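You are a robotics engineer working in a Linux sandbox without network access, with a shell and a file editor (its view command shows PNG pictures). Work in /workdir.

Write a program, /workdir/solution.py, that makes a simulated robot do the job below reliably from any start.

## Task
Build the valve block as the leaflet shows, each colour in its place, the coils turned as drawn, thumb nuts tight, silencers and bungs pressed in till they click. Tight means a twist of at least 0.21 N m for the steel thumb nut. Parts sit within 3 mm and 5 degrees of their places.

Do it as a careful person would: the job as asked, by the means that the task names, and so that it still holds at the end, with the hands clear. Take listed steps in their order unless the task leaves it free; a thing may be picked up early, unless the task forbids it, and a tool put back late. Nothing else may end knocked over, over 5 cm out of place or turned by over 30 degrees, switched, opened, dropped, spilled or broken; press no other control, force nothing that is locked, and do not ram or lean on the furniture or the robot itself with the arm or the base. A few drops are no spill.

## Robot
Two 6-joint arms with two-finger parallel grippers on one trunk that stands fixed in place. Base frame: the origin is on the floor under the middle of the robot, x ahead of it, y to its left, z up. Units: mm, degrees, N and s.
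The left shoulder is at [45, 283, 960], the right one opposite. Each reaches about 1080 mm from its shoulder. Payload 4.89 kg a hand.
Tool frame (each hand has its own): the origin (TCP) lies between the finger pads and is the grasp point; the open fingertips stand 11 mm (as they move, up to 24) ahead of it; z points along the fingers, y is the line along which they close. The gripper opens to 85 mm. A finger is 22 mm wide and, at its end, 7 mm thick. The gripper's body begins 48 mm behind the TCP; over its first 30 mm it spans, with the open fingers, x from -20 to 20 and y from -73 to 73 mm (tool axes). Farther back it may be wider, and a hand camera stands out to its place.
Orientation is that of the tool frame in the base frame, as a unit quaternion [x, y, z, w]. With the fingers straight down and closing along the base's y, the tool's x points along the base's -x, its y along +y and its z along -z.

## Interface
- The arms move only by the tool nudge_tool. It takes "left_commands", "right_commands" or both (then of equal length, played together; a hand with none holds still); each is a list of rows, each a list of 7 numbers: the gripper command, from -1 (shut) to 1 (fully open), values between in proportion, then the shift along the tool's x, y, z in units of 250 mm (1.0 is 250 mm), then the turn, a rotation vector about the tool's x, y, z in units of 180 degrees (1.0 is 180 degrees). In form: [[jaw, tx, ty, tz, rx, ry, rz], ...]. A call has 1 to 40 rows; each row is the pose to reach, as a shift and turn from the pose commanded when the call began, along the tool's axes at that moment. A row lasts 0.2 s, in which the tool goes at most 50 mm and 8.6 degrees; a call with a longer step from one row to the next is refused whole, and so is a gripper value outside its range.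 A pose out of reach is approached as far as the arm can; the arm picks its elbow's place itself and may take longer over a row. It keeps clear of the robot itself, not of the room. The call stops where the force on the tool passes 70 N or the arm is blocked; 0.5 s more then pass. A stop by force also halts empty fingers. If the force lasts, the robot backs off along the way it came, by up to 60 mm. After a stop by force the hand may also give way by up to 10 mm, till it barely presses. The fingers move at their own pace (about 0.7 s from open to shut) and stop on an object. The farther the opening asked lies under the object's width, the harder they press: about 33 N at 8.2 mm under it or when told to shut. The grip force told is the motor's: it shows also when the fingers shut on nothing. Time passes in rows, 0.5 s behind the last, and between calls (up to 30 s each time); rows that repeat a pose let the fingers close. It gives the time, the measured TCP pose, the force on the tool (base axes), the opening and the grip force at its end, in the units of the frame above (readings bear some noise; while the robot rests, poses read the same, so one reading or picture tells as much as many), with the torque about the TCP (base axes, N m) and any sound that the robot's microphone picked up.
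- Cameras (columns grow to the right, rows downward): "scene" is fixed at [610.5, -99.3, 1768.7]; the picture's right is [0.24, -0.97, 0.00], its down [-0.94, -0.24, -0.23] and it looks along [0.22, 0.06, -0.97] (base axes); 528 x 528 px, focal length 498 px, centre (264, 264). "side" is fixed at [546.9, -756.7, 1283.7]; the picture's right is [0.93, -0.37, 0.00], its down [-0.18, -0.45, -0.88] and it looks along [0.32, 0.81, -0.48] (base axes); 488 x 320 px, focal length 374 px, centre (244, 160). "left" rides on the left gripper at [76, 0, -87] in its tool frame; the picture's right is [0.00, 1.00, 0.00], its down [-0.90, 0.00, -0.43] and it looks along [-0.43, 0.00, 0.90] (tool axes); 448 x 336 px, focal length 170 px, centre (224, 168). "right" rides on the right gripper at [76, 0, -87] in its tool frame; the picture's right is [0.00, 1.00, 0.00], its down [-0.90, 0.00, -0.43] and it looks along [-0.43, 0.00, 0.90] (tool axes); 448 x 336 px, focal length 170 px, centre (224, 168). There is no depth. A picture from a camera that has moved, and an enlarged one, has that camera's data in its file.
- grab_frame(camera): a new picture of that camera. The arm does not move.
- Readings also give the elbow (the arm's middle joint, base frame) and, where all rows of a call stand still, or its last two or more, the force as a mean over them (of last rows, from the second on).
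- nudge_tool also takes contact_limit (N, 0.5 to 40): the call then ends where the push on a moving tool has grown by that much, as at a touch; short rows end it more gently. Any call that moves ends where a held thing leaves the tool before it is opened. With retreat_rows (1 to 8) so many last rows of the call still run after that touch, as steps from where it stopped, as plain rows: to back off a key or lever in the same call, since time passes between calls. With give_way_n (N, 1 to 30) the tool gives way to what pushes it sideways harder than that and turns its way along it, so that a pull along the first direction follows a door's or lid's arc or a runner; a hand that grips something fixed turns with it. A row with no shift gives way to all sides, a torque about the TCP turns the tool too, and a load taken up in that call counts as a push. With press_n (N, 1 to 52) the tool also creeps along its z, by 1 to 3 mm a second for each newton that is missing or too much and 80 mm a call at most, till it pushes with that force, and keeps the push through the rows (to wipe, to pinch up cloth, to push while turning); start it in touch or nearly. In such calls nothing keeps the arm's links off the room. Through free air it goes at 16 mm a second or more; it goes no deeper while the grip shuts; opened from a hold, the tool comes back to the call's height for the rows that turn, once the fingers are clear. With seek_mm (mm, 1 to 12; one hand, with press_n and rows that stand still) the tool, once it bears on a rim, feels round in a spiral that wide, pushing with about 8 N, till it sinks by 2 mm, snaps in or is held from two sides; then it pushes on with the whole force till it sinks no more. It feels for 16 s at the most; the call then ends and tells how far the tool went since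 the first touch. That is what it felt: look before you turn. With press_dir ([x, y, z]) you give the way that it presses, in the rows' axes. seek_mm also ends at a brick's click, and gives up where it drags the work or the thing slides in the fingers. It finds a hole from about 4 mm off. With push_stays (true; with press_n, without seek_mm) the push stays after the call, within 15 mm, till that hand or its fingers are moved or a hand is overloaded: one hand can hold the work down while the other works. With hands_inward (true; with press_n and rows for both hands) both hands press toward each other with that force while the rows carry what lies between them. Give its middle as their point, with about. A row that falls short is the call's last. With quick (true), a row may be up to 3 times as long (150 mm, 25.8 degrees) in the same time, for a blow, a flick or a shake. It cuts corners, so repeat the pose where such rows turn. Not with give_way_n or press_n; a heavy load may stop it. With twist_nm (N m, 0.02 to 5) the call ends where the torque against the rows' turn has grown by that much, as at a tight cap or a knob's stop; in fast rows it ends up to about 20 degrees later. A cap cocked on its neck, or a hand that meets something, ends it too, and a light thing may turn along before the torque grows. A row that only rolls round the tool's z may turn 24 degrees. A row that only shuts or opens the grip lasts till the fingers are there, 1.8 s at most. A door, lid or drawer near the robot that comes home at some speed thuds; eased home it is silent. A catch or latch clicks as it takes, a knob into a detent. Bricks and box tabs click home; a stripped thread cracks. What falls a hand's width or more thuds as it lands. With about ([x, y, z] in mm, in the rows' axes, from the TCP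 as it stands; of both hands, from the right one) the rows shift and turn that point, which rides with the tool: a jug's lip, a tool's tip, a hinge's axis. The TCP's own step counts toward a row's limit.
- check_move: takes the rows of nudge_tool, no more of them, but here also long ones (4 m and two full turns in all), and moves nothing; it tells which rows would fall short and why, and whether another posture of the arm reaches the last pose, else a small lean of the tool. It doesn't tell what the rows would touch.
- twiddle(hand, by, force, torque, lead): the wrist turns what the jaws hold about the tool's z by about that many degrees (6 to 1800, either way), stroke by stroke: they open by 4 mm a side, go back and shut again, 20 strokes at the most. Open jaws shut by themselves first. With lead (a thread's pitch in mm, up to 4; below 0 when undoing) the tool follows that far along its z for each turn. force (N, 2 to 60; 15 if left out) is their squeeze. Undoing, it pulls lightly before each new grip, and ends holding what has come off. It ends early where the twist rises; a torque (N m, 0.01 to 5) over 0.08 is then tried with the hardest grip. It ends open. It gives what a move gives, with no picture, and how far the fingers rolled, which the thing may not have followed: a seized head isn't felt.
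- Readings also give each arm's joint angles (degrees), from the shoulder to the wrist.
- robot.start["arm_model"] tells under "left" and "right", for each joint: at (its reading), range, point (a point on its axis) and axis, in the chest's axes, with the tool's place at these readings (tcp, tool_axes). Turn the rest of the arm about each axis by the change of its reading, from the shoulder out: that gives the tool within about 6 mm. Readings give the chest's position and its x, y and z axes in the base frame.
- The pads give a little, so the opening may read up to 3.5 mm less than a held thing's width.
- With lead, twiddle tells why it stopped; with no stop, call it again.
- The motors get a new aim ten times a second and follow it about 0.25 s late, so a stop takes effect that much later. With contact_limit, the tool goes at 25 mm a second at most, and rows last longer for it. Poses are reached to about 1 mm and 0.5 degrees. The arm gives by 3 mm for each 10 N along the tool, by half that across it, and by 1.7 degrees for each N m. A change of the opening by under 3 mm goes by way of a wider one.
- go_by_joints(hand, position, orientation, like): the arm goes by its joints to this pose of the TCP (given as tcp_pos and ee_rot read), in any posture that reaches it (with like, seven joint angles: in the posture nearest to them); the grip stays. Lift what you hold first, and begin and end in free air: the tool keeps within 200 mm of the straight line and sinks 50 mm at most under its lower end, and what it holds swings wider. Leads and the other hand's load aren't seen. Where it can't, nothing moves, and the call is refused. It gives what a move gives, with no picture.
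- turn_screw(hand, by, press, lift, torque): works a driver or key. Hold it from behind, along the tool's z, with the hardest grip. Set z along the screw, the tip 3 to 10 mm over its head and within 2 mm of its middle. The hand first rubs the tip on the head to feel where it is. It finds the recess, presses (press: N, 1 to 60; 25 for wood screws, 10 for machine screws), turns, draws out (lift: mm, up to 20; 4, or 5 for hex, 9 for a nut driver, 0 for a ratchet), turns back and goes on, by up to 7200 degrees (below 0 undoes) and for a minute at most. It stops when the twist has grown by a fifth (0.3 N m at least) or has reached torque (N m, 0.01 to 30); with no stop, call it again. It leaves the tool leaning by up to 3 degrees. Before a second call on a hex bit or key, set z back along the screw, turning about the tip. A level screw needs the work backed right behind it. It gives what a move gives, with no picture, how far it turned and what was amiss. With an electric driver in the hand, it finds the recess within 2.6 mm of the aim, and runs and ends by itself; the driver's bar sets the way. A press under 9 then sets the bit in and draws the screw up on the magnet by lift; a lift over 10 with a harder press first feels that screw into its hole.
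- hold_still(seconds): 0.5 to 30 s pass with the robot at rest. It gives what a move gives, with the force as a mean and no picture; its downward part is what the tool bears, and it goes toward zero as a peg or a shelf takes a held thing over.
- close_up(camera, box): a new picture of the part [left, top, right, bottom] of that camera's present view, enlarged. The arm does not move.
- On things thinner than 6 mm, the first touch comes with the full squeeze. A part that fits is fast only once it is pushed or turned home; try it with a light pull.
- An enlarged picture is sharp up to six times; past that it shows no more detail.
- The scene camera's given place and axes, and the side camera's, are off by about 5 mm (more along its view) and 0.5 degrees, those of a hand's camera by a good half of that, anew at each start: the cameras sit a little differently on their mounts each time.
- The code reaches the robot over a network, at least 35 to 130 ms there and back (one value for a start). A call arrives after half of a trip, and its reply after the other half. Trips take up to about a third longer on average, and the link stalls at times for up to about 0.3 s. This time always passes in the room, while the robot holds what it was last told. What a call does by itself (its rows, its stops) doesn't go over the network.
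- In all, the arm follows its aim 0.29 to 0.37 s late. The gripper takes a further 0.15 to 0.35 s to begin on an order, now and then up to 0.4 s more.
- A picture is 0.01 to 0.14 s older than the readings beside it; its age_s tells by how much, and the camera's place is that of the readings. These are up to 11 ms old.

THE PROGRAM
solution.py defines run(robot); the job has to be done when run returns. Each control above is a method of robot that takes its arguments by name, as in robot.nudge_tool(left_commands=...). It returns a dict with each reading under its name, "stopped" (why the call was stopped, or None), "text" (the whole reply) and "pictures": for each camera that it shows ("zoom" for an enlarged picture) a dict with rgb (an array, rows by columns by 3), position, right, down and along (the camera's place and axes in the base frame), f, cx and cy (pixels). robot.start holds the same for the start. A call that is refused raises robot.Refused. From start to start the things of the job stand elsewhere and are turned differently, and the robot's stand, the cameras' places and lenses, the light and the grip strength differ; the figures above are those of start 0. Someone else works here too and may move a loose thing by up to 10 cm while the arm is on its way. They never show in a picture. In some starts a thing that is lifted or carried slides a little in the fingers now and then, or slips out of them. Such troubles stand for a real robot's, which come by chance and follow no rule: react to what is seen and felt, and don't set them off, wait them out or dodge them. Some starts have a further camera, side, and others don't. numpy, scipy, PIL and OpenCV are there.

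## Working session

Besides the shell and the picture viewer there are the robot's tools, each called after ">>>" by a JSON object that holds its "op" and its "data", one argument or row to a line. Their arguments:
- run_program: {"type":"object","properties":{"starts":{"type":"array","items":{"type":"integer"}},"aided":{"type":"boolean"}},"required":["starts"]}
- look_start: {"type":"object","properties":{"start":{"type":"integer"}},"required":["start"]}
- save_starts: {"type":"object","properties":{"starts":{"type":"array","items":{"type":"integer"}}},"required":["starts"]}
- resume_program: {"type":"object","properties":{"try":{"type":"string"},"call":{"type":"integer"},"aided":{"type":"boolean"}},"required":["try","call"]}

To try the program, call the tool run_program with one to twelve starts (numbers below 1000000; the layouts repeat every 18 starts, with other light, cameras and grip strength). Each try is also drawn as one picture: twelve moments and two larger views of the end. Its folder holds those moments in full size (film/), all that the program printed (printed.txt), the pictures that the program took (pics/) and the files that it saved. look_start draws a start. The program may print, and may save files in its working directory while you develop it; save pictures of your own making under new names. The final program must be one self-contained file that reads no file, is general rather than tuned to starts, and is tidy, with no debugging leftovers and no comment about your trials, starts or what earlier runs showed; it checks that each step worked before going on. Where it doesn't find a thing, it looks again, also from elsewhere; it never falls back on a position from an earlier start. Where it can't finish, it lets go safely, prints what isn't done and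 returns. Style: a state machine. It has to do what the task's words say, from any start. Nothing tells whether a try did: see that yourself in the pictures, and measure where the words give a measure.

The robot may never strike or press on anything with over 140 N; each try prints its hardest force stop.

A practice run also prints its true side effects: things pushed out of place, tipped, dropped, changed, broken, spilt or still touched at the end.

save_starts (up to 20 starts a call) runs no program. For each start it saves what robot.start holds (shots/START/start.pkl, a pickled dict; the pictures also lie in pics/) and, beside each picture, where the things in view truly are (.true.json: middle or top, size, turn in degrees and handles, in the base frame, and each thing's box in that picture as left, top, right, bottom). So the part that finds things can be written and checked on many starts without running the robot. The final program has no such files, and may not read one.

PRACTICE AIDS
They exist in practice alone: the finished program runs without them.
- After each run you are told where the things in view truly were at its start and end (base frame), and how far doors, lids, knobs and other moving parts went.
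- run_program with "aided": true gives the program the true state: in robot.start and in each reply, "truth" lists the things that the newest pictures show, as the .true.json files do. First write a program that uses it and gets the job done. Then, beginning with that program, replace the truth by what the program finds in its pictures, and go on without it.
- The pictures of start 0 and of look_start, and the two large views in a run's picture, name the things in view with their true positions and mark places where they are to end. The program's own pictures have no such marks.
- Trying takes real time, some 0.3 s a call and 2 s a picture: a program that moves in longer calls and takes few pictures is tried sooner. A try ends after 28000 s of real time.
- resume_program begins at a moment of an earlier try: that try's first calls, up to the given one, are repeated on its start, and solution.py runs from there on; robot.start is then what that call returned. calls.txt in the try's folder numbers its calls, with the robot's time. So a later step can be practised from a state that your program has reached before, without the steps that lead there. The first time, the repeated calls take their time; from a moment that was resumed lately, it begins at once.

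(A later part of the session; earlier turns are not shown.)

```bash
cd /workdir; cat src/b_models.py src/c_vision.py
```

```text
# ----------------------------------------------------------------------------
# The product. Block frame: origin on the bench between the two posts, x from
# the leaflet's left to its right, y from the ports towards the posts, z up.
# ----------------------------------------------------------------------------

BENCH_HEIGHT = 740.0
PLATE_TOP, VALVE_TOP, POST_TOP, BAR_TOP, STUD_TOP = 30.0, 60.0, 86.0, 94.0, 107.0
STATIONS = (-69.0, -23.0, 23.0, 69.0)
POSTS = (-106.0, 106.0)
PORTS, PORT_ROW = (-78.0, -26.0, 26.0, 78.0), -60.0
RACK_SLOTS, RACK_TOP = (-69.0, -23.0, 23.0, 69.0), 16.0
PIN_LENGTH = 12.0
CRADLE_TOP = 14.0
THREAD_PITCH, THREAD_TURNS = 1.25, 6
TIGHT_NM = 0.21

FOOT = (0.4, 1.0, 1.0)
STANDING = (0.0, 1.0, 1.0)
DOMED = (0.0, 1.0, 0.3)
UNSEEN = (0.0, 0.0, 0.0)

BLOCK = ([box((-124, 124), (-78, 24), (0, PLATE_TOP - 0.3), 'grey', (0.3, 0.3, 1)),
          box((-146, 146), (-23, 2), (0, 6), None, UNSEEN)]
         + [rod(x, y, (PLATE_TOP, 38), radius, 'brass', DOMED)
            for x in STATIONS for y, radius in ((-20, 4.4), (6, 3.4))]
         + [hole(x, PORT_ROW, PLATE_TOP - 0.3, 4.8) for x in PORTS]
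         + [rod(x, 0, (PLATE_TOP, POST_TOP), 8.9, None, STANDING) for x in POSTS]
         + [rod(x, 0, (POST_TOP, STUD_TOP), 3.9, None, STANDING) for x in POSTS])
RACK = [box((-85, 85), (-16, 16), (0, RACK_TOP), 'grey', FOOT), box((-108, 108), (-12, 12), (0, 4), 'grey', (0, 0, 0.4))]
CRADLE = [box((-58, 58), (-21, 21), (0, 4))] + [box((x - 5, x + 5), (-21, 21), (0, 19)) for x in (-46, 46)]
LEAFLET = [Solid(*([(x, 0, 0), (x, 193, 0), (x, 150, 265)] for x in (-211, 211)), 'grey')]
WALL = [box((-1500, 1500), (0, 300), (-BENCH_HEIGHT, 1200))]

UPRIGHT = np.eye(4)
BOX_ATTITUDES = (UPRIGHT, turn(y=90), turn(y=-90), turn(x=90), turn(x=-90))


@dataclass
class Grip:
    """A way to hold a part. The fingers close along the part's y, turned by `yaw` and `lean`."""
    width: float
    point: tuple
    yaw: float = 0.0
    lean: float = 0.0
    cost: float = 0.0
    exact: bool = True       # firm and true enough to fit the part, not just to move it


def rough_grips(outline, height, diagonals=()):
    """Grips from all sides on a cross-section with these corners.

    The part squares itself to the pads, but may be squeezed out of a grip that leans or spans a diagonal.
    """
    rim = np.linspace(outline, np.roll(outline, 1, axis=0), 20).reshape(-1, 2)
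    grips = []
    for yaw, lean in itertools.product(range(0, 360, 15), (0, -15, 15)):
        across = rim @ turn(z=yaw)[:2, :2]
        reach = across[np.abs(across[:, 0]) < 13, 1]
        point = apply(turn(z=yaw), (0, (reach.min() + reach.max()) / 2, height))
        cost = 3 + 6 * bool(lean) + 8 * (abs(wrap(yaw, 180)) in diagonals)
        grips.append(Grip(round(np.ptp(reach)), point, yaw, lean, cost, False))
    return grips


def askew_grips(shape, height, cost):
    """Grips on a part that lies on its side, askew or lengthwise between the pads."""
    grips = []
    for lean in (-45, -30, -15, 15, 30, 45, 75, 90, 105):
        across = turn(x=lean)[:3, 1]
        reach = (corners_of(shape) - (0, 0, height)) @ across
        point = across * (reach.min() + reach.max()) / 2 + (0, 0, height)
        grips.append(Grip(round(np.ptp(reach)), point, 0, lean, cost + abs(wrap(lean, 90)) / 5, False))
    return [grip for grip in grips if grip.width < 75]


@dataclass(eq=False)
class Kind:
    """A sort of part, in a frame at the foot of its axis, turned as it sits on the block."""
    name: str
    shape: list
    colour: str
    grips: list
    attitudes: tuple         # how it can lie on the bench
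    entry: float             # height over its seat at which it first meets its mate
    push: float              # force that seats it
    symmetry: float = 360.0  # the turn about z that leaves it alike; 0 for a round part
    easy_tilt: float = 18.0  # the hand's tilt up to which it is easy to fit
    clicks: bool = False

    def __post_init__(self):
        self.corners = corners_of(self.shape)
        self.centre = self.shape[0].centre
        self.radius = np.linalg.norm(self.corners - self.centre, axis=1).max()
        self.key = self.shape[0].colour or self.colour
        self.least_width = min(grip.width for grip in self.grips) / 2


def valve_kind(colour):
    shape = [box((-14, 14), (-32, 18), (0, 30), colour, FOOT), rod(0, 0, (30, 67), 5, None, DOMED),
             rod(0, -24, (30, 32.5), 3.3, 'brass'), box((-10, 10), (-32.05, -32), (9, 22), None, UNSEEN)]
    grips = ([Grip(50, (0, -7, 19), yaw) for yaw in (0, 180)] + [Grip(28, (0, -7, 19), yaw, exact=False) for yaw in (90, 270)]
             + rough_grips(shape[1].corners[:, :2], 54) + askew_grips(shape, 20, 9))
    return Kind(colour + ' valve', shape, colour, grips, BOX_ATTITUDES, entry=8, push=16)


def pin_kind(name, colour, grips, attitudes, shape):
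    return Kind(name, shape, colour, grips + askew_grips(shape, 17, 3), attitudes, PIN_LENGTH, push=20, symmetry=0, clicks=True)


VALVES = {colour: valve_kind(colour) for colour in ('red', 'blue', 'green')}
COIL_BORE = [hole(0, 0, 25.9, 6.1, 'dark'), hole(0, 0, 0.1, 6.1, 'dark', -1)]
COIL_ROLLED, COIL_TURNED_OVER = (shift(z=13) @ turn(y=angle) @ shift(z=-13) for angle in (90, 180))
COIL_SHAPE = [box((-12.8, 12.8), (-14.8, 14.8), (0.1, 25.9), 'dark', FOOT), box((-8.5, 8.5), (14.8, 26.5), (4.5, 21.5), 'pale'),
              *COIL_BORE, box((-10, 10), (-14.85, -14.8), (7, 19), None, UNSEEN)]
COIL = Kind('coil', COIL_SHAPE, 'grey',
            [Grip(42, (0, 6, 13), yaw) for yaw in (0, 180)] + [Grip(26, (0, 0, 17), yaw, exact=False) for yaw in (90, 270)]
            + rough_grips([(-13, -15), (13, -15), (13, 15), (9, 15), (9, 27), (-9, 27), (-9, 15), (-13, 15)], 15, (30, 45))
            + askew_grips(COIL_SHAPE, 13, 7),
            (*BOX_ATTITUDES, turn(y=180)), entry=38, push=5)
BAR = Kind('clamp bar',
           [box((-121, 121), (-12, 12), (0, 8), 'yellow', FOOT)]
           + [hole(x, 0, 8, 5.9) for x in STATIONS] + [hole(x, 0, 8, 4.8) for x in POSTS],
           'yellow', [Grip(24, (x, 0, 3.2), cost=abs(x) / 12) for x in range(-88, 89, 8)], (UPRIGHT,),
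           entry=21, push=8, symmetry=180, easy_tilt=25)
NUT = Kind('thumb nut',
           [rod(0, 0, (4.6, 14.2), 13.8, None, (0.3, 0.6, 0.1)), rod(0, 0, (0.2, 4), 8.8, None, (0.6, 0.3, 0)),
            hole(0, 0, 14.9, 13.3, 'grey'), hole(0, 0, 14.95, 5.1), hole(0, 0, 4, 13.3, 'grey', -1), hole(0, 0, 0.1, 5.1, None, -1)],
           'grey', [Grip(28, (0, 0, 9.5), lean=lean, cost=abs(lean) / 4, exact=not lean) for lean in (0, -10, 10)],
           (UPRIGHT, turn(x=90), turn(x=180)), entry=13, push=4, symmetry=0, easy_tilt=1)
NUT_TURNED_OVER = shift(z=15) @ turn(x=180)
SILENCER = pin_kind('silencer', 'bronze', [Grip(16, (0, 0, 18.5)), Grip(14, (0, 0, 27), cost=4)], (turn(x=97),),
                    [rod(0, 0, (20.7, 40.2), 6.8, 'bronze', STANDING, 5.3), rod(0, 0, (12.3, 20.6), 7.8, 'brass', FOOT),
                     rod(0, 0, (0.8, 12.3), 3.7, 'brass', (0.3, 1, 0))])
BUNG = pin_kind('bung', 'orange', [Grip(14, (0, 0, 21)), Grip(14, (0, 0, 27), cost=4), Grip(14, (0, 0, 14), cost=4, exact=False)],
                (turn(x=90), turn(x=180)),
                [rod(0, 0, (12.4, 27.3), 6.8, 'orange', FOOT), rod(0, 0, (0.7, 12.4), 3.8, 'orange', (0.3, 1, 0))])
KINDS = (*VALVES.values(), BAR, COIL, NUT, SILENCER, BUNG)

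BUILD_ORDER = ([(VALVES[colour], shift(x, 0, PLATE_TOP)) for colour, x in zip(('red', 'blue', 'blue', 'green'), STATIONS)]
               + [(COIL, shift(x, 0, VALVE_TOP)) for x in STATIONS]
               + [(BAR, shift(0, 0, POST_TOP))]
               + [(NUT, shift(x, 0, BAR_TOP)) for x in POSTS]
               + [(kind, shift(PORTS[port], PORT_ROW, PLATE_TOP - PIN_LENGTH))
                  for kind, port in ((SILENCER, 0), (SILENCER, 3), (BUNG, 1), (BUNG, 2))])

# ----------------------------------------------------------------------------
# The gripper, in its tool frame
# ----------------------------------------------------------------------------

FULL_OPENING = 85.0


def fingertip(width):
    """How far the fingertips stand ahead of the TCP at this opening."""
    return float(np.sqrt(57.15 ** 2 - (width / 2 - 4.9) ** 2)) - 32.6


def gripper_boxes(width):
    tip, half = fingertip(width), width / 2
    finger = [((-11, 11), (half, half + 7), (tip - 38, tip)),
              ((-8, 8), (half + 7, half + 13.5), (tip - 42, tip - 5)),
              ((-19.5, 19.5), (half + 1, half + 15), (tip - 72, tip - 38)),
              ((-14, 14), (half + 15, half + 33), (tip - 62, tip - 42))]
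    mirrored = [(xs, (-ys[1], -ys[0]), zs) for xs, ys, zs in finger]
    return finger + mirrored + [((-20, 20), (-73, 73), (-95, -48))]


HAND_BOXES = [((36, 102), (-14, 14), (-122, -79)), ((-56, -32), (-14, 14), (-122, -79)), ((-34, 34), (-34, 34), (-180, -90))]


def gripper_shape(width):
    return [box(*((low - 0.8, high + 0.8) for low, high in spans)) for spans in gripper_boxes(width)]


def box_skin(spans, spacing):
    """Points spread over a box's faces."""
    axes = [np.linspace(low, high, int((high - low) // spacing) + 2) for low, high in spans]
    grid = np.stack(np.meshgrid(*axes, indexing='ij'), axis=-1)
    outer = np.ones(grid.shape[:3], bool)
    outer[1:-1, 1:-1, 1:-1] = False
    return grid[outer]


# ----------------------------------------------------------------------------
# Pictures
# ----------------------------------------------------------------------------

BENCH_TINT = np.array([-0.195, -0.105])

# Hue range (degrees, in the plane of log red/green and log blue/green) and least saturation.
HUES = {'red': (-34, 15, 0.33), 'orange': (-58, -22, 0.45), 'bronze': (-85, -55, 0.42), 'brass': (-100, -50, 0.3),
        'yellow': (-102, -76, 0.7), 'green': (-172, -120, 0.48), 'blue': (100, 165, 0.36)}
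KIN_COLOURS = {'red': ('red', 'orange'), 'bronze': ('bronze', 'brass', 'yellow'), 'dark': ('dark', None)}


def ramp(values, low, high):
    return np.clip((values - low) / (high - low), 0, 1).astype(np.float32)


def chroma_of(rgb):
    logs = np.log(rgb + 4)
    return np.dstack([logs[..., 0] - logs[..., 1], logs[..., 2] - logs[..., 1]])


def colour_cast(rgb):
    """The camera's tint, taken from the pale green of the bench."""
    smooth = cv2.GaussianBlur(rgb.astype(np.float32), (0, 0), 2)
    chroma = chroma_of(smooth)[(smooth[..., 1] > 50) & (smooth.max(axis=2) < 235)]
    green = chroma[np.abs(chroma.sum(axis=1) - BENCH_TINT.sum()) < 0.13]
    if len(green) < 500:
        return np.zeros(2)
    middle = np.median(green, axis=0)
    for _ in range(4):
        middle = np.median(chroma[np.linalg.norm(chroma - middle, axis=1) < 0.08], axis=0)
    return middle - BENCH_TINT


def stated_pose(data):
    left, _, right = np.linalg.svd(np.array([data['right'], data['down'], data['along']], float).T)
    pose = shift(*data['position'])
    pose[:3, :3] = left @ right
    return pose


class Picture:
    """An image with its camera's pose. `screens` lists (shape, pose) of what rides in front of the lens."""

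    def __init__(self, data, correction, tint, screens=()):
        self.rgb = np.asarray(data['rgb'], np.float32)
        self.stated = stated_pose(data)
        self.pose = self.stated @ correction
        self.focal = float(data['f'])
        self.middle = np.array([data['cx'], data['cy']], float) - 0.5
        self.size = np.array(self.rgb.shape[1::-1])
        self.tint = tint
        self.screens = list(screens)

    @property
    def eye(self):
        return self.pose[:3, 3]

    @cached_property
    def tones(self):
        return cv2.GaussianBlur(16 * np.sqrt(self.rgb + 6), (0, 0), 0.9)

    @cached_property
    def grain(self):
        return max(1.6, float(np.median(np.linalg.norm(self.tones[::3, 2:] - self.tones[::3, :-2], axis=2))))

    @cached_property
    def colours(self):
        """For each colour name, how much each pixel has that colour (0 to 1)."""
        smooth = cv2.GaussianBlur(self.rgb, (0, 0), 1.0)
        chroma = chroma_of(smooth) - self.tint
        light = smooth.mean(axis=2)
        saturation = np.linalg.norm(chroma, axis=2)
        hue = np.degrees(np.arctan2(chroma[..., 1], chroma[..., 0]))
        lit = ramp(smooth.max(axis=2), 22, 36)
        glare = ramp(smooth.max(axis=2), 240, 252)
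        maps = {name: lit * ramp(saturation, least * 0.85, least * 1.15) * ramp(hue, low - 4, low + 4) * ramp(hue, high + 4, high - 4)
                for name, (low, high, least) in HUES.items()}
        greenness = np.minimum(chroma.sum(axis=2) / BENCH_TINT.sum(), chroma[..., 0] / BENCH_TINT[0])
        greenish = lit * (1 - glare) * ramp(greenness, 0.45, 0.7) * ramp(np.linalg.norm(chroma - BENCH_TINT, axis=2), 0.22, 0.15)
        light /= np.median(light[greenish > 0.5]) if greenish.mean() > 0.02 else 130.0
        maps['bench'] = greenish * ramp(light, 0.38, 0.55)
        maps['grey'] = (1 - maps['bench']) * (1 - lit * (1 - greenish) * ramp(saturation, 0.27, 0.4))
        maps['dark'] = maps['grey'] * ramp(light, 1.1, 0.7)
        maps['pale'] = maps['grey'] * ramp(light, 0.45, 0.85)
        return maps

    def pixels(self, local):
        return local[..., :2] / np.maximum(local[..., 2:], 1.0) * self.focal + self.middle

    def project(self, points):
        return self.pixels(apply(inverse(self.pose), points))

    def rays(self, pixels):
        flat = (np.asarray(pixels, float) - self.middle) / self.focal
        return np.concatenate([flat, np.ones(flat.shape[:-1] + (1,))], axis=-1) @ self.pose[:3, :3].T

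    def on_level(self, pixel, height):
        ray = self.rays(pixel)
        return self.eye + ray * (height - self.eye[2]) / min(ray[2], -1e-3)

    def holds(self, pixels, border=0):
        return np.all((pixels >= border) & (pixels <= self.size - 1 - border), axis=-1)

    def scale(self, point):
        """Pixels for each mm at this point."""
        return self.focal / max(20.0, (point - self.eye) @ self.pose[:3, 2])

    def colour_at(self, name, pixels):
        pixels = np.clip(pixels, -9, 9999).astype(np.float32)
        return cv2.remap(self.colours[name], pixels[..., 0], pixels[..., 1], cv2.INTER_LINEAR)

    def trace(self, shape, pose, rays):
        return cast(shape, apply(inverse(pose), self.eye), rays @ pose[:3, :3])

    def cover(self, others, rays):
        """Along each ray, where it first meets a screen or one of the other (shape, pose)."""
        return cover([*self.screens, *others], self.eye, rays)

    def shows(self, solid, pose, others):
        """Whether the solid lies in the picture, with most of it in open view."""
        points = apply(pose, 0.8 * solid.corners + 0.2 * solid.centre)
        return bool(self.holds(self.project(points), 4).all() and np.mean(self.cover(others, points - self.eye) > 1) > 0.55)


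def level_grid(centre, reach, step):
    """A square of level points round the centre; rows run along y, columns along x."""
    line = np.arange(-int(reach / step), int(reach / step) + 1) * step
    xs, ys = np.meshgrid(line, line)
< truncated lines 313-482 >
...t__(self, picture, kind, point, others, key):
        self.picture, self.kind = picture, kind
        radius = kind.radius
        cell = max(0.9, radius / 45, min(radius / 22, 1.6))
        self.step = cell * picture.scale(point)
        self.slide = int(12 / cell)
        line = np.arange(-int(1.2 * radius / cell) - self.slide - 3, int(1.2 * radius / cell) + self.slide + 4)
        self.grid = np.dstack(np.meshgrid(line, line)) * self.step + picture.project(point)
        self.rays = picture.rays(self.grid).reshape(-1, 3)
        hidden, alike = (picture.cover(things, self.rays).reshape(self.grid.shape[:2]) for things in (others, look_alikes(others, key)))
        self.shown = picture.holds(self.grid) & (hidden > picture.focal / picture.scale(point))
        plain = self.shown & np.isinf(alike)
        self.evidence = {solid.colour: (2 * picture.colour_at(solid.colour, self.grid) - 1) * (plain if key == 'grey' else self.shown)
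                         for solid in kind.shape if solid.colour}
        self.spill = picture.colour_at(key, self.grid) * plain

    def compare(self, pose, slide=0):
        """Slides the pose by up to so many cells to where the colours agree best.

        Gives the agreement (1: perfect) for the whole part and for as much as is in view, and that pose.
        """
        index = self.picture.trace(self.kind.shape, pose, self.rays)[1].reshape(self.grid.shape[:2])
        body = (index >= 0).astype(np.uint8)
        inner = np.s_[slide:len(index) - slide, slide:len(index) - slide]

        def overlap(image, mask):
            return cv2.matchTemplate(image, mask[inner].astype(np.float32), cv2.TM_CCORR)

        score = -overlap(self.spill, cv2.dilate(body, np.ones((7, 7))) - cv2.dilate(body, np.ones((3, 3))))
        index[cv2.erode(body, np.ones((3, 3))) == 0] = -1
        whole = seen = 1.0
        for number, solid in enumerate(self.kind.shape):
            if solid.colour:
                mask = index == number
                score += overlap(self.evidence[solid.colour], mask)
                whole, seen = whole + mask.sum(), seen + (mask & self.shown).sum()
        row, column = np.unravel_index(score.argmax(), score.shape)
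        centre = apply(pose, self.kind.centre)
        pixel = self.picture.project(centre) + (np.array([column, row]) - slide) * self.step
        moved = shift(*(self.picture.on_level(pixel, centre[2]) - centre)) @ pose if slide else pose
        return float(score.max() / whole), float(score.max() / max(seen, 0.6 * whole)), moved


@dataclass(eq=False)
class Sighting:
    kind: Kind
    pose: np.ndarray
    colours: float
    edges: float

    @property
    def score(self):
        return self.colours + self.edges

    @property
    def sure(self):
        return self.colours > 0.45 and self.edges > 0.5 and self.score > (1.35 if self.kind.colour == 'grey' else 1.15)

    @property
    def centre(self):
        return apply(self.pose, self.kind.centre)


def lying(kind, attitude, yaw, point, level):
    """The pose of a part that rests on this level with its centre over the point."""
    pose = turn(z=yaw) @ attitude
    centre = apply(pose, kind.centre)
    return shift(point[0] - centre[0], point[1] - centre[1], level - apply(pose, kind.corners)[:, 2].min()) @ pose


def identify(picture, kind, guesses, others, possible=lambda pose: True):
    """Tries these rough poses of one part and gives the best sighting."""
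    def sight(guess, windows):
        pose, edges = refine(picture, kind.shape, guess, level_spread(kind, guess), windows, others)
        return Sighting(kind, pose, patch.compare(pose)[1], edges)

    patch = Patch(picture, kind, apply(guesses[0], kind.centre), others, kind.colour)
    rough = [patch.compare(guess, patch.slide) for guess in guesses]
    rough = sorted((found for found in rough if possible(found[2])), key=lambda found: -found[0])
    sightings = [Sighting(kind, guesses[0], 0.0, 0.0)]
    for whole, in_view, pose in rough[:4]:
        if in_view > 0.25 and whole > rough[0][0] - 0.2:
            sightings.append(sight(pose, (4, 3, 2, 1.2, 1)))
    best = max(sightings, key=lambda sighting: sighting.score)
    if 0.25 < best.edges < 0.85:
        sightings += [sight(shift(x, y) @ best.pose, (1.2, 1, 1)) for x in (-1, 1) for y in (-1, 1)]
    return max(sightings, key=lambda sighting: sighting.score)


def bore_evidence(picture, pose, others):
    """Above zero if a coil's bore is seen where this pose has it, below if it is not."""
    match = EdgeMatch(picture, COIL_BORE, pose, 1.2, others)
    facing = unit(picture.eye - pose[:3, 3]) @ pose[:3, 2]
    return facing ** 2 * (2 * match.found.sum() - match.expected) / max(match.expected, 10)


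def identify_lying(picture, kinds, point, level, others, known=None):
    """Which of these parts lies at the point, and how; `known` is the pose in which it was seen before."""
    def possible(pose):
        return obstacles.clearance(apply(pose, [solid.centre for solid in kind.shape[:2]]), 1) > 0

    obstacles, merits = Obstacles(others), {}
    trials = [] if known is None else [(kinds[0], [known], 0.1)]
    trials += [(kind, turned_copies(kind, lying(kind, attitude, 0, point, level)), 0.06 * (attitude is UPRIGHT and known is None))
               for kind in kinds for attitude in kind.attitudes]
    for kind, guesses, favour in sorted(trials, key=lambda trial: -trial[2]):
        sighting = identify(picture, kind, guesses, others, possible)
        merits[sighting] = sighting.score + favour
        if merits[sighting] > 1.9:
            break
    best = max(merits, key=merits.get)
    if best.kind is COIL and abs(best.pose[2, 1]) < 0.5:
        # Rolled onto its side or its top, a coil has the same outline.
        former = UPRIGHT if known is None else known
        rolls = [best.pose @ np.linalg.matrix_power(COIL_ROLLED, count) for count in range(4)]
        best.pose = max(rolls, key=lambda pose: bore_evidence(picture, pose, others) + 0.2 * pose[:3, 2] @ former[:3, 2])
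    return best


def identify_perched(picture, kind, guesses, level, others, jolts=(10, 7, 4, 2.5)):
    """The pose of a part that lies at any angle on or against other things.

    The guesses that match best are jolted again and again, by so many mm at the part's far ends.
    """
    def jolted(pose, size):
        return pose @ shift(*kind.centre) @ twist(size * random.normal(size=6) * levers) @ shift(*-kind.centre)

    def resting(pose):
        """The pose, moved along the line of sight to where the part just bears on something."""
        along = unit(apply(pose, kind.centre) - picture.eye)
        for _ in range(8):
            pose = shift(*along * (obstacles.clearance(apply(pose, bulk), 20) + 0.5)) @ pose
        return pose

    random, obstacles = np.random.default_rng(0), Obstacles(others, level)
    bulk = np.vstack([np.linspace(solid.corners[:, None], solid.corners[::len(solid.corners) // 8], 7).reshape(-1, 3)
                      for solid in kind.shape[:2]])
    half = np.ptp(kind.corners, axis=0) / 2
    levers = np.r_[0.5, 0.5, 0.5, np.degrees((half @ half - half ** 2) ** -0.5)]
    patch = Patch(picture, kind, apply(guesses[0], kind.centre), others, kind.key)
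    for size in (*jolts, 0):
        ranked = sorted((patch.compare(guess, patch.slide) for guess in guesses), key=lambda found: -found[0] - found[1])
        leaders = []
        for _, _, pose in ranked:
            if len(leaders) < 8 and all(turned_apart(kind, pose, other) > 2 * size + 3 for other in leaders):
                leaders.append(resting(pose))
        guesses = leaders + [jolted(pose, size) for pose in leaders for _ in range(20)]
    sightings = []
    for pose in leaders + [jolted(pose, 2) for pose in leaders]:
        for windows in ((4, 3, 2), (1.5, 1.2, 1)):
            pose, edges = refine(picture, kind.shape, resting(pose), 3 * levers, windows, others, pose @ shift(*kind.centre))
        sightings.append(Sighting(kind, pose, patch.compare(pose)[1], edges))
    return max(sightings, key=lambda sighting: sighting.score)


def label_evidence(picture, pose):
    """Above zero if a coil's label, "24 V", reads the right way up in this pose; below if upside down."""
    scale = 6
    strokes = [[(-7.8, 1.6), (-7.2, 2.5), (-5.6, 2.5), (-4.9, 1.3), (-7.7, -2.6), (-4.6, -2.6)],
               [(-0.6, -2.8), (-0.6, 2.7), (-3.3, -1.2), (0.4, -1.2)], [(3.5, 2.8), (5.6, -2.7), (7.7, 2.8)]]
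    text = np.ones((8 * scale + 1, 18 * scale + 1), np.float32)
    cv2.polylines(text, [np.int32((np.array(line) * (1, -1) + (9, 4)) * scale) for line in strokes], False, 0, 4)
    text = cv2.GaussianBlur(text, (0, 0), 1.5)
    xs, zs = np.meshgrid(np.arange(-10.5, 10.5, 1 / scale), np.arange(18.7, 7.3, -1 / scale))
    pixels = picture.project(apply(pose, np.dstack([xs, np.full(xs.shape, -15), zs]))).astype(np.float32)
    face = cv2.remap(picture.tones.mean(axis=2), pixels[..., 0], pixels[..., 1], cv2.INTER_LINEAR)
    right, wrong = (cv2.matchTemplate(face, np.rot90(text, turns).copy(), cv2.TM_CCOEFF_NORMED).max() for turns in (0, 2))
    return float(right - wrong) if max(right, wrong) > 0.6 else 0.0


def seeds(picture, colour, grid, allowed, others, size):
    """Points of the level grid at which a patch of this colour, `size` cells wide, is seen."""
    pixels = picture.project(grid)
    amount = picture.colour_at(colour, pixels) * allowed
    marked = amount > 0.2
    amount[marked] *= np.isinf(picture.cover(others, grid[marked] - picture.eye))
    amount = cv2.GaussianBlur(amount, (0, 0), size / 3)
    labels, count = ndimage.label((amount >= ndimage.maximum_filter(amount, int(size))) & (amount > 0.35))
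    return [grid[labels == label].mean(axis=0) for label in range(1, count + 1)]


def turned_copies(kind, pose):
    """The pose, and the part turned on the spot to all the headings in which it looks different."""
    if kind is BAR or not kind.symmetry and abs(pose[2, 2]) > 0.9:
        return [pose]
    centre = apply(pose, kind.centre)
    return [shift(*centre) @ turn(z=yaw) @ shift(*-centre) @ pose for yaw in range(0, 360, 15)]


def turned_apart(kind, a, b):
    """The angle between two poses of a part; for a round part, between its axes."""
    return angle_between(a, b) if kind.symmetry else tilt_of(inverse(a) @ b)


def misfit(kind, pose, wanted):
    """How far the part is off sideways, at its worst corner."""
    return float(np.linalg.norm((apply(pose, kind.corners) - apply(wanted, kind.corners))[:, :2], axis=1).max())


def locate_gripped(picture, kind, expected, others):
    """The pose of a part that the fingers have just closed on; None if its place is in view and it is not there."""
    if EdgeMatch(picture, kind.shape, expected, 1, others).expected < 15:
        return expected
    centre = apply(expected, kind.centre)
    guesses = [shift(*centre) @ turn(z=yaw) @ shift(*-centre) @ expected for yaw in (0, -15, 15, -30, 30)]
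    first = [expected, expected @ NUT_TURNED_OVER] if kind is NUT else [expected]
    for tried, needed in ((first, 0.6), (guesses[:len(turned_copies(kind, expected))], 0.45)):
        pose, share = best_fit(picture, kind.shape, tried, level_spread(kind, expected), (3, 2, 1.2, 0.9), others)
        if share > needed:
            return pose
    return None


# Ways in which a part may have moved between the pads: not at all, sunk, also swung, also crept sideways.
# For each, the doubt along and about the pads' x (level), y (closing) and z (up), and how unlikely it is.
SLIDES = (((1, 1, 0, 0, 0, 1), 0.0), ((0, 1, 5, 0, 0, 1), 0.06), ((0, 1, 5, 0, 8, 1), 0.15), ((3, 1, 5, 0, 8, 1), 0.28))


def locate_in_hand(picture, kind, expected, pads):
    """The pose of a held part, which may have slid and turned between the pads; None if it is not seen."""
    swing = min(10.0, 300 / kind.radius)
    best_merit, best_pose = 0.4, None
    for spread, handicap in SLIDES:
        if best_merit > 0.9 - handicap:
            break
        xs = (0, -5, 5) if spread[0] > 1 else (0,)
        zs = (0, -4, -8, -13, 5) if spread[2] else (0,)
        angles = swing * np.arange(-4, 5) if spread[4] else (0,)
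        for x, z, angle in itertools.product(xs, zs, angles):
            guess = pads @ twist((x, 0, z, 0, angle, 0)) @ inverse(pads) @ expected
            pose, share = refine(picture, kind.shape, guess, spread[:5] + (bool(kind.symmetry),),
                                 (3, 2, 1.2, 0.8)[not handicap:], pivot=pads)
            sideways, _, risen = (inverse(pads) @ pose @ inverse(expected) @ pads)[:3, 3]
            merit = share - (handicap or 0.2 * (max(abs(sideways), 0.3) - 0.9)) - 0.08 * (risen > 0.7)
            if merit > best_merit:
                best_merit, best_pose = merit, pose
    return best_pose


def locate_block(camera, centre, reach):
    for guesses in block_guesses(camera.overview(), centre, reach, count=3):
        picture = camera.close_up(apply(guesses[0], BLOCK[0].centre), 340)
        pose, share = best_fit(picture, BLOCK, guesses, (8, 8, 0, 0, 0, 3), (8, 6, 4, 3))
        pose, share = refine(picture, BLOCK, pose, (8, 8, 8, 0, 0, 3), (4, 3, 2, 1.5))
        if share > 0.55:
            return shift(*picture.on_level(picture.project(pose[:3, 3]), centre[2])) @ turn(z=yaw_of(pose))
    return None


def locate_rack(camera, overview, block, others):
    size = np.ptp(corners_of(RACK), axis=0)[:2] * 0.95
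    for slab in find_slabs(overview, 'grey', size, block[:3, 3] + (0, 0, RACK_TOP), 600, others=others, count=3):
        guesses = [slab @ shift(x, 0, -RACK_TOP) for x in (0, -8, 8)]
        pose, share = best_fit(camera.close_up(slab[:3, 3], 300), RACK, guesses, ON_LEVEL, (6, 4, 3, 2), others)
        if share > 0.5:
            return pose
    return None


def fit_hand_camera(pictures, block):
    """From views of the block: the correction to the camera's stated pose, and the block's pose."""
    def in_camera(match, trial):
        return inverse(match.picture.stated @ twist(trial[:6])) @ block @ twist(trial[6:])

    matches = []
    for picture in pictures:
        guesses = [block @ shift(x, y) for x in (0, -12, 12) for y in (0, -12, 12)]
        pose, share = best_fit(picture, BLOCK, guesses, (10, 10, 4, 0.4, 0.4, 2), (10, 7, 4, 2, 1.5))
        if share > 0.45:
            matches.append(EdgeMatch(picture, BLOCK, pose, 1.5))
    if len(matches) < 3:
        raise Setback('the hand camera does not make out the block')
    values, spread = np.zeros(12), (4, 4, 4, 0.4, 0.4, 0.4, 30, 30, 0.5, 0, 0, 3)
    for window in (2, 1.5, 1.2):
        values = solve(matches, in_camera, values, spread, rounds=8)
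        poses = [match.picture.pose @ in_camera(match, values) for match in matches]
        matches = [EdgeMatch(match.picture, BLOCK, pose, window) for match, pose in zip(matches, poses)]
    if np.median([match.share(pose) for match, pose in zip(matches, poses)]) < 0.45:
        raise Setback('the views of the block disagree')
    return twist(values[:6]), block @ twist(values[6:])
```

```bash
cd /workdir; (timeout 500 python tools/t5.py 012_start30 0,4,8 6 > /tmp/o1 2>&1 &  timeout 500 python tools/t5.py 012_start30 9,11,13 8 > /tmp/o2 2>&1; wait); cat /tmp/o1 /tmp/o2
```

```text
   red valve ok [-178.  -98.] att 0 yaw 270 gap 27 ['coil r w42 o0 0/0 c6', 'l w50 o0 0/0 c2']
012_start30 red valve 323233 time mean 5.0 max 7.4
   coil ok [-255.  176.] att 2 yaw 279 gap 31 ['l w42 o0 30/60 c15', 'r w42 o0 0/0 c2']
012_start30 coil 222232 time mean 4.4 max 6.6
   clamp bar ok [268.  53.] att 0 yaw 211 gap 8 ['r w24 o0 8/8 c7']
012_start30 clamp bar 111111 time mean 0.7 max 0.7
   thumb nut ok [ 181. -125.] att 2 yaw 29 gap 44 ['r w28 o8 60/30 c24', 'l w28 o0 52/38 c11', 'r w28 o0 0/0 c2']
012_start30 thumb nut 33424333 time mean 3.7 max 8.2
   silencer FAIL [90. 37.] att 0 yaw 12 gap 2 ['r w20 o0 8/8 c14', 'r w16 o0 1/1 c5', 'r w16 o0 1/1 c5', 'r w16 o0 1/1 c5', 'r w16 o0 1/1 c5']
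   silencer FAIL [-42.  67.] att 0 yaw 56 gap 33 ['r w16 o8 30/30 c10', 'r w16 o0 1/1 c5', 'r w16 o0 1/1 c5', 'r w16 o0 1/1 c5', 'r w16 o0 1/1 c5']
   silencer FAIL [79. 40.] att 0 yaw 12 gap 6 ['r w16 o0 8/8 c7', 'r w16 o0 1/1 c5', 'r w16 o0 1/1 c5', 'r w16 o0 1/1 c5', 'r w16 o0 1/1 c5']
   silencer FAIL [102.  70.] att 0 yaw 59 gap 37 ['r w40 o0 1/1 c12', 'r w16 o0 1/1 c5', 'r w16 o0 1/1 c5', 'r w16 o0 1/1 c5', 'r w16 o0 1/1 c5']
   silencer FAIL [-14.  49.] att 0 yaw 138 gap 1 []
   silencer FAIL [292. -42.] att 0 yaw 108 gap 99 ['r w16 o0 8/8 c5', 'r w16 o0 1/1 c5', 'r w16 o0 1/1 c5', 'r w16 o0 1/1 c5', 'r w16 o0 1/1 c5']
   silencer FAIL [ 88. -91.] att 0 yaw 256 gap 6 ['r w40 o0 1/1 c12', 'r w16 o0 1/1 c5', 'r w16 o0 1/1 c5', 'r w16 o0 1/1 c5', 'r w16 o0 1/1 c5']
   silencer FAIL [-170.  -74.] att 0 yaw 195 gap 34 ['r w16 o0 1/1 c5', 'r w16 o0 1/1 c5', 'r w16 o0 1/1 c5', 'r w16 o0 1/1 c5', 'r w16 o0 1/1 c5']
012_start30 silencer XXXXXXXX time mean 10.1 max 12.5
   bung ok [-142.   79.] att 0 yaw 347 gap 3 ['r w14 o0 0/0 c21', 'r w14 o8 60/30 c16']
   bung FAIL [-102.   37.] att 0 yaw 47 gap 3 []
   bung FAIL [132.  24.] att 0 yaw 181 gap 1 []
012_start30 bung 3223X2X3 time mean 10.6 max 23.6
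```

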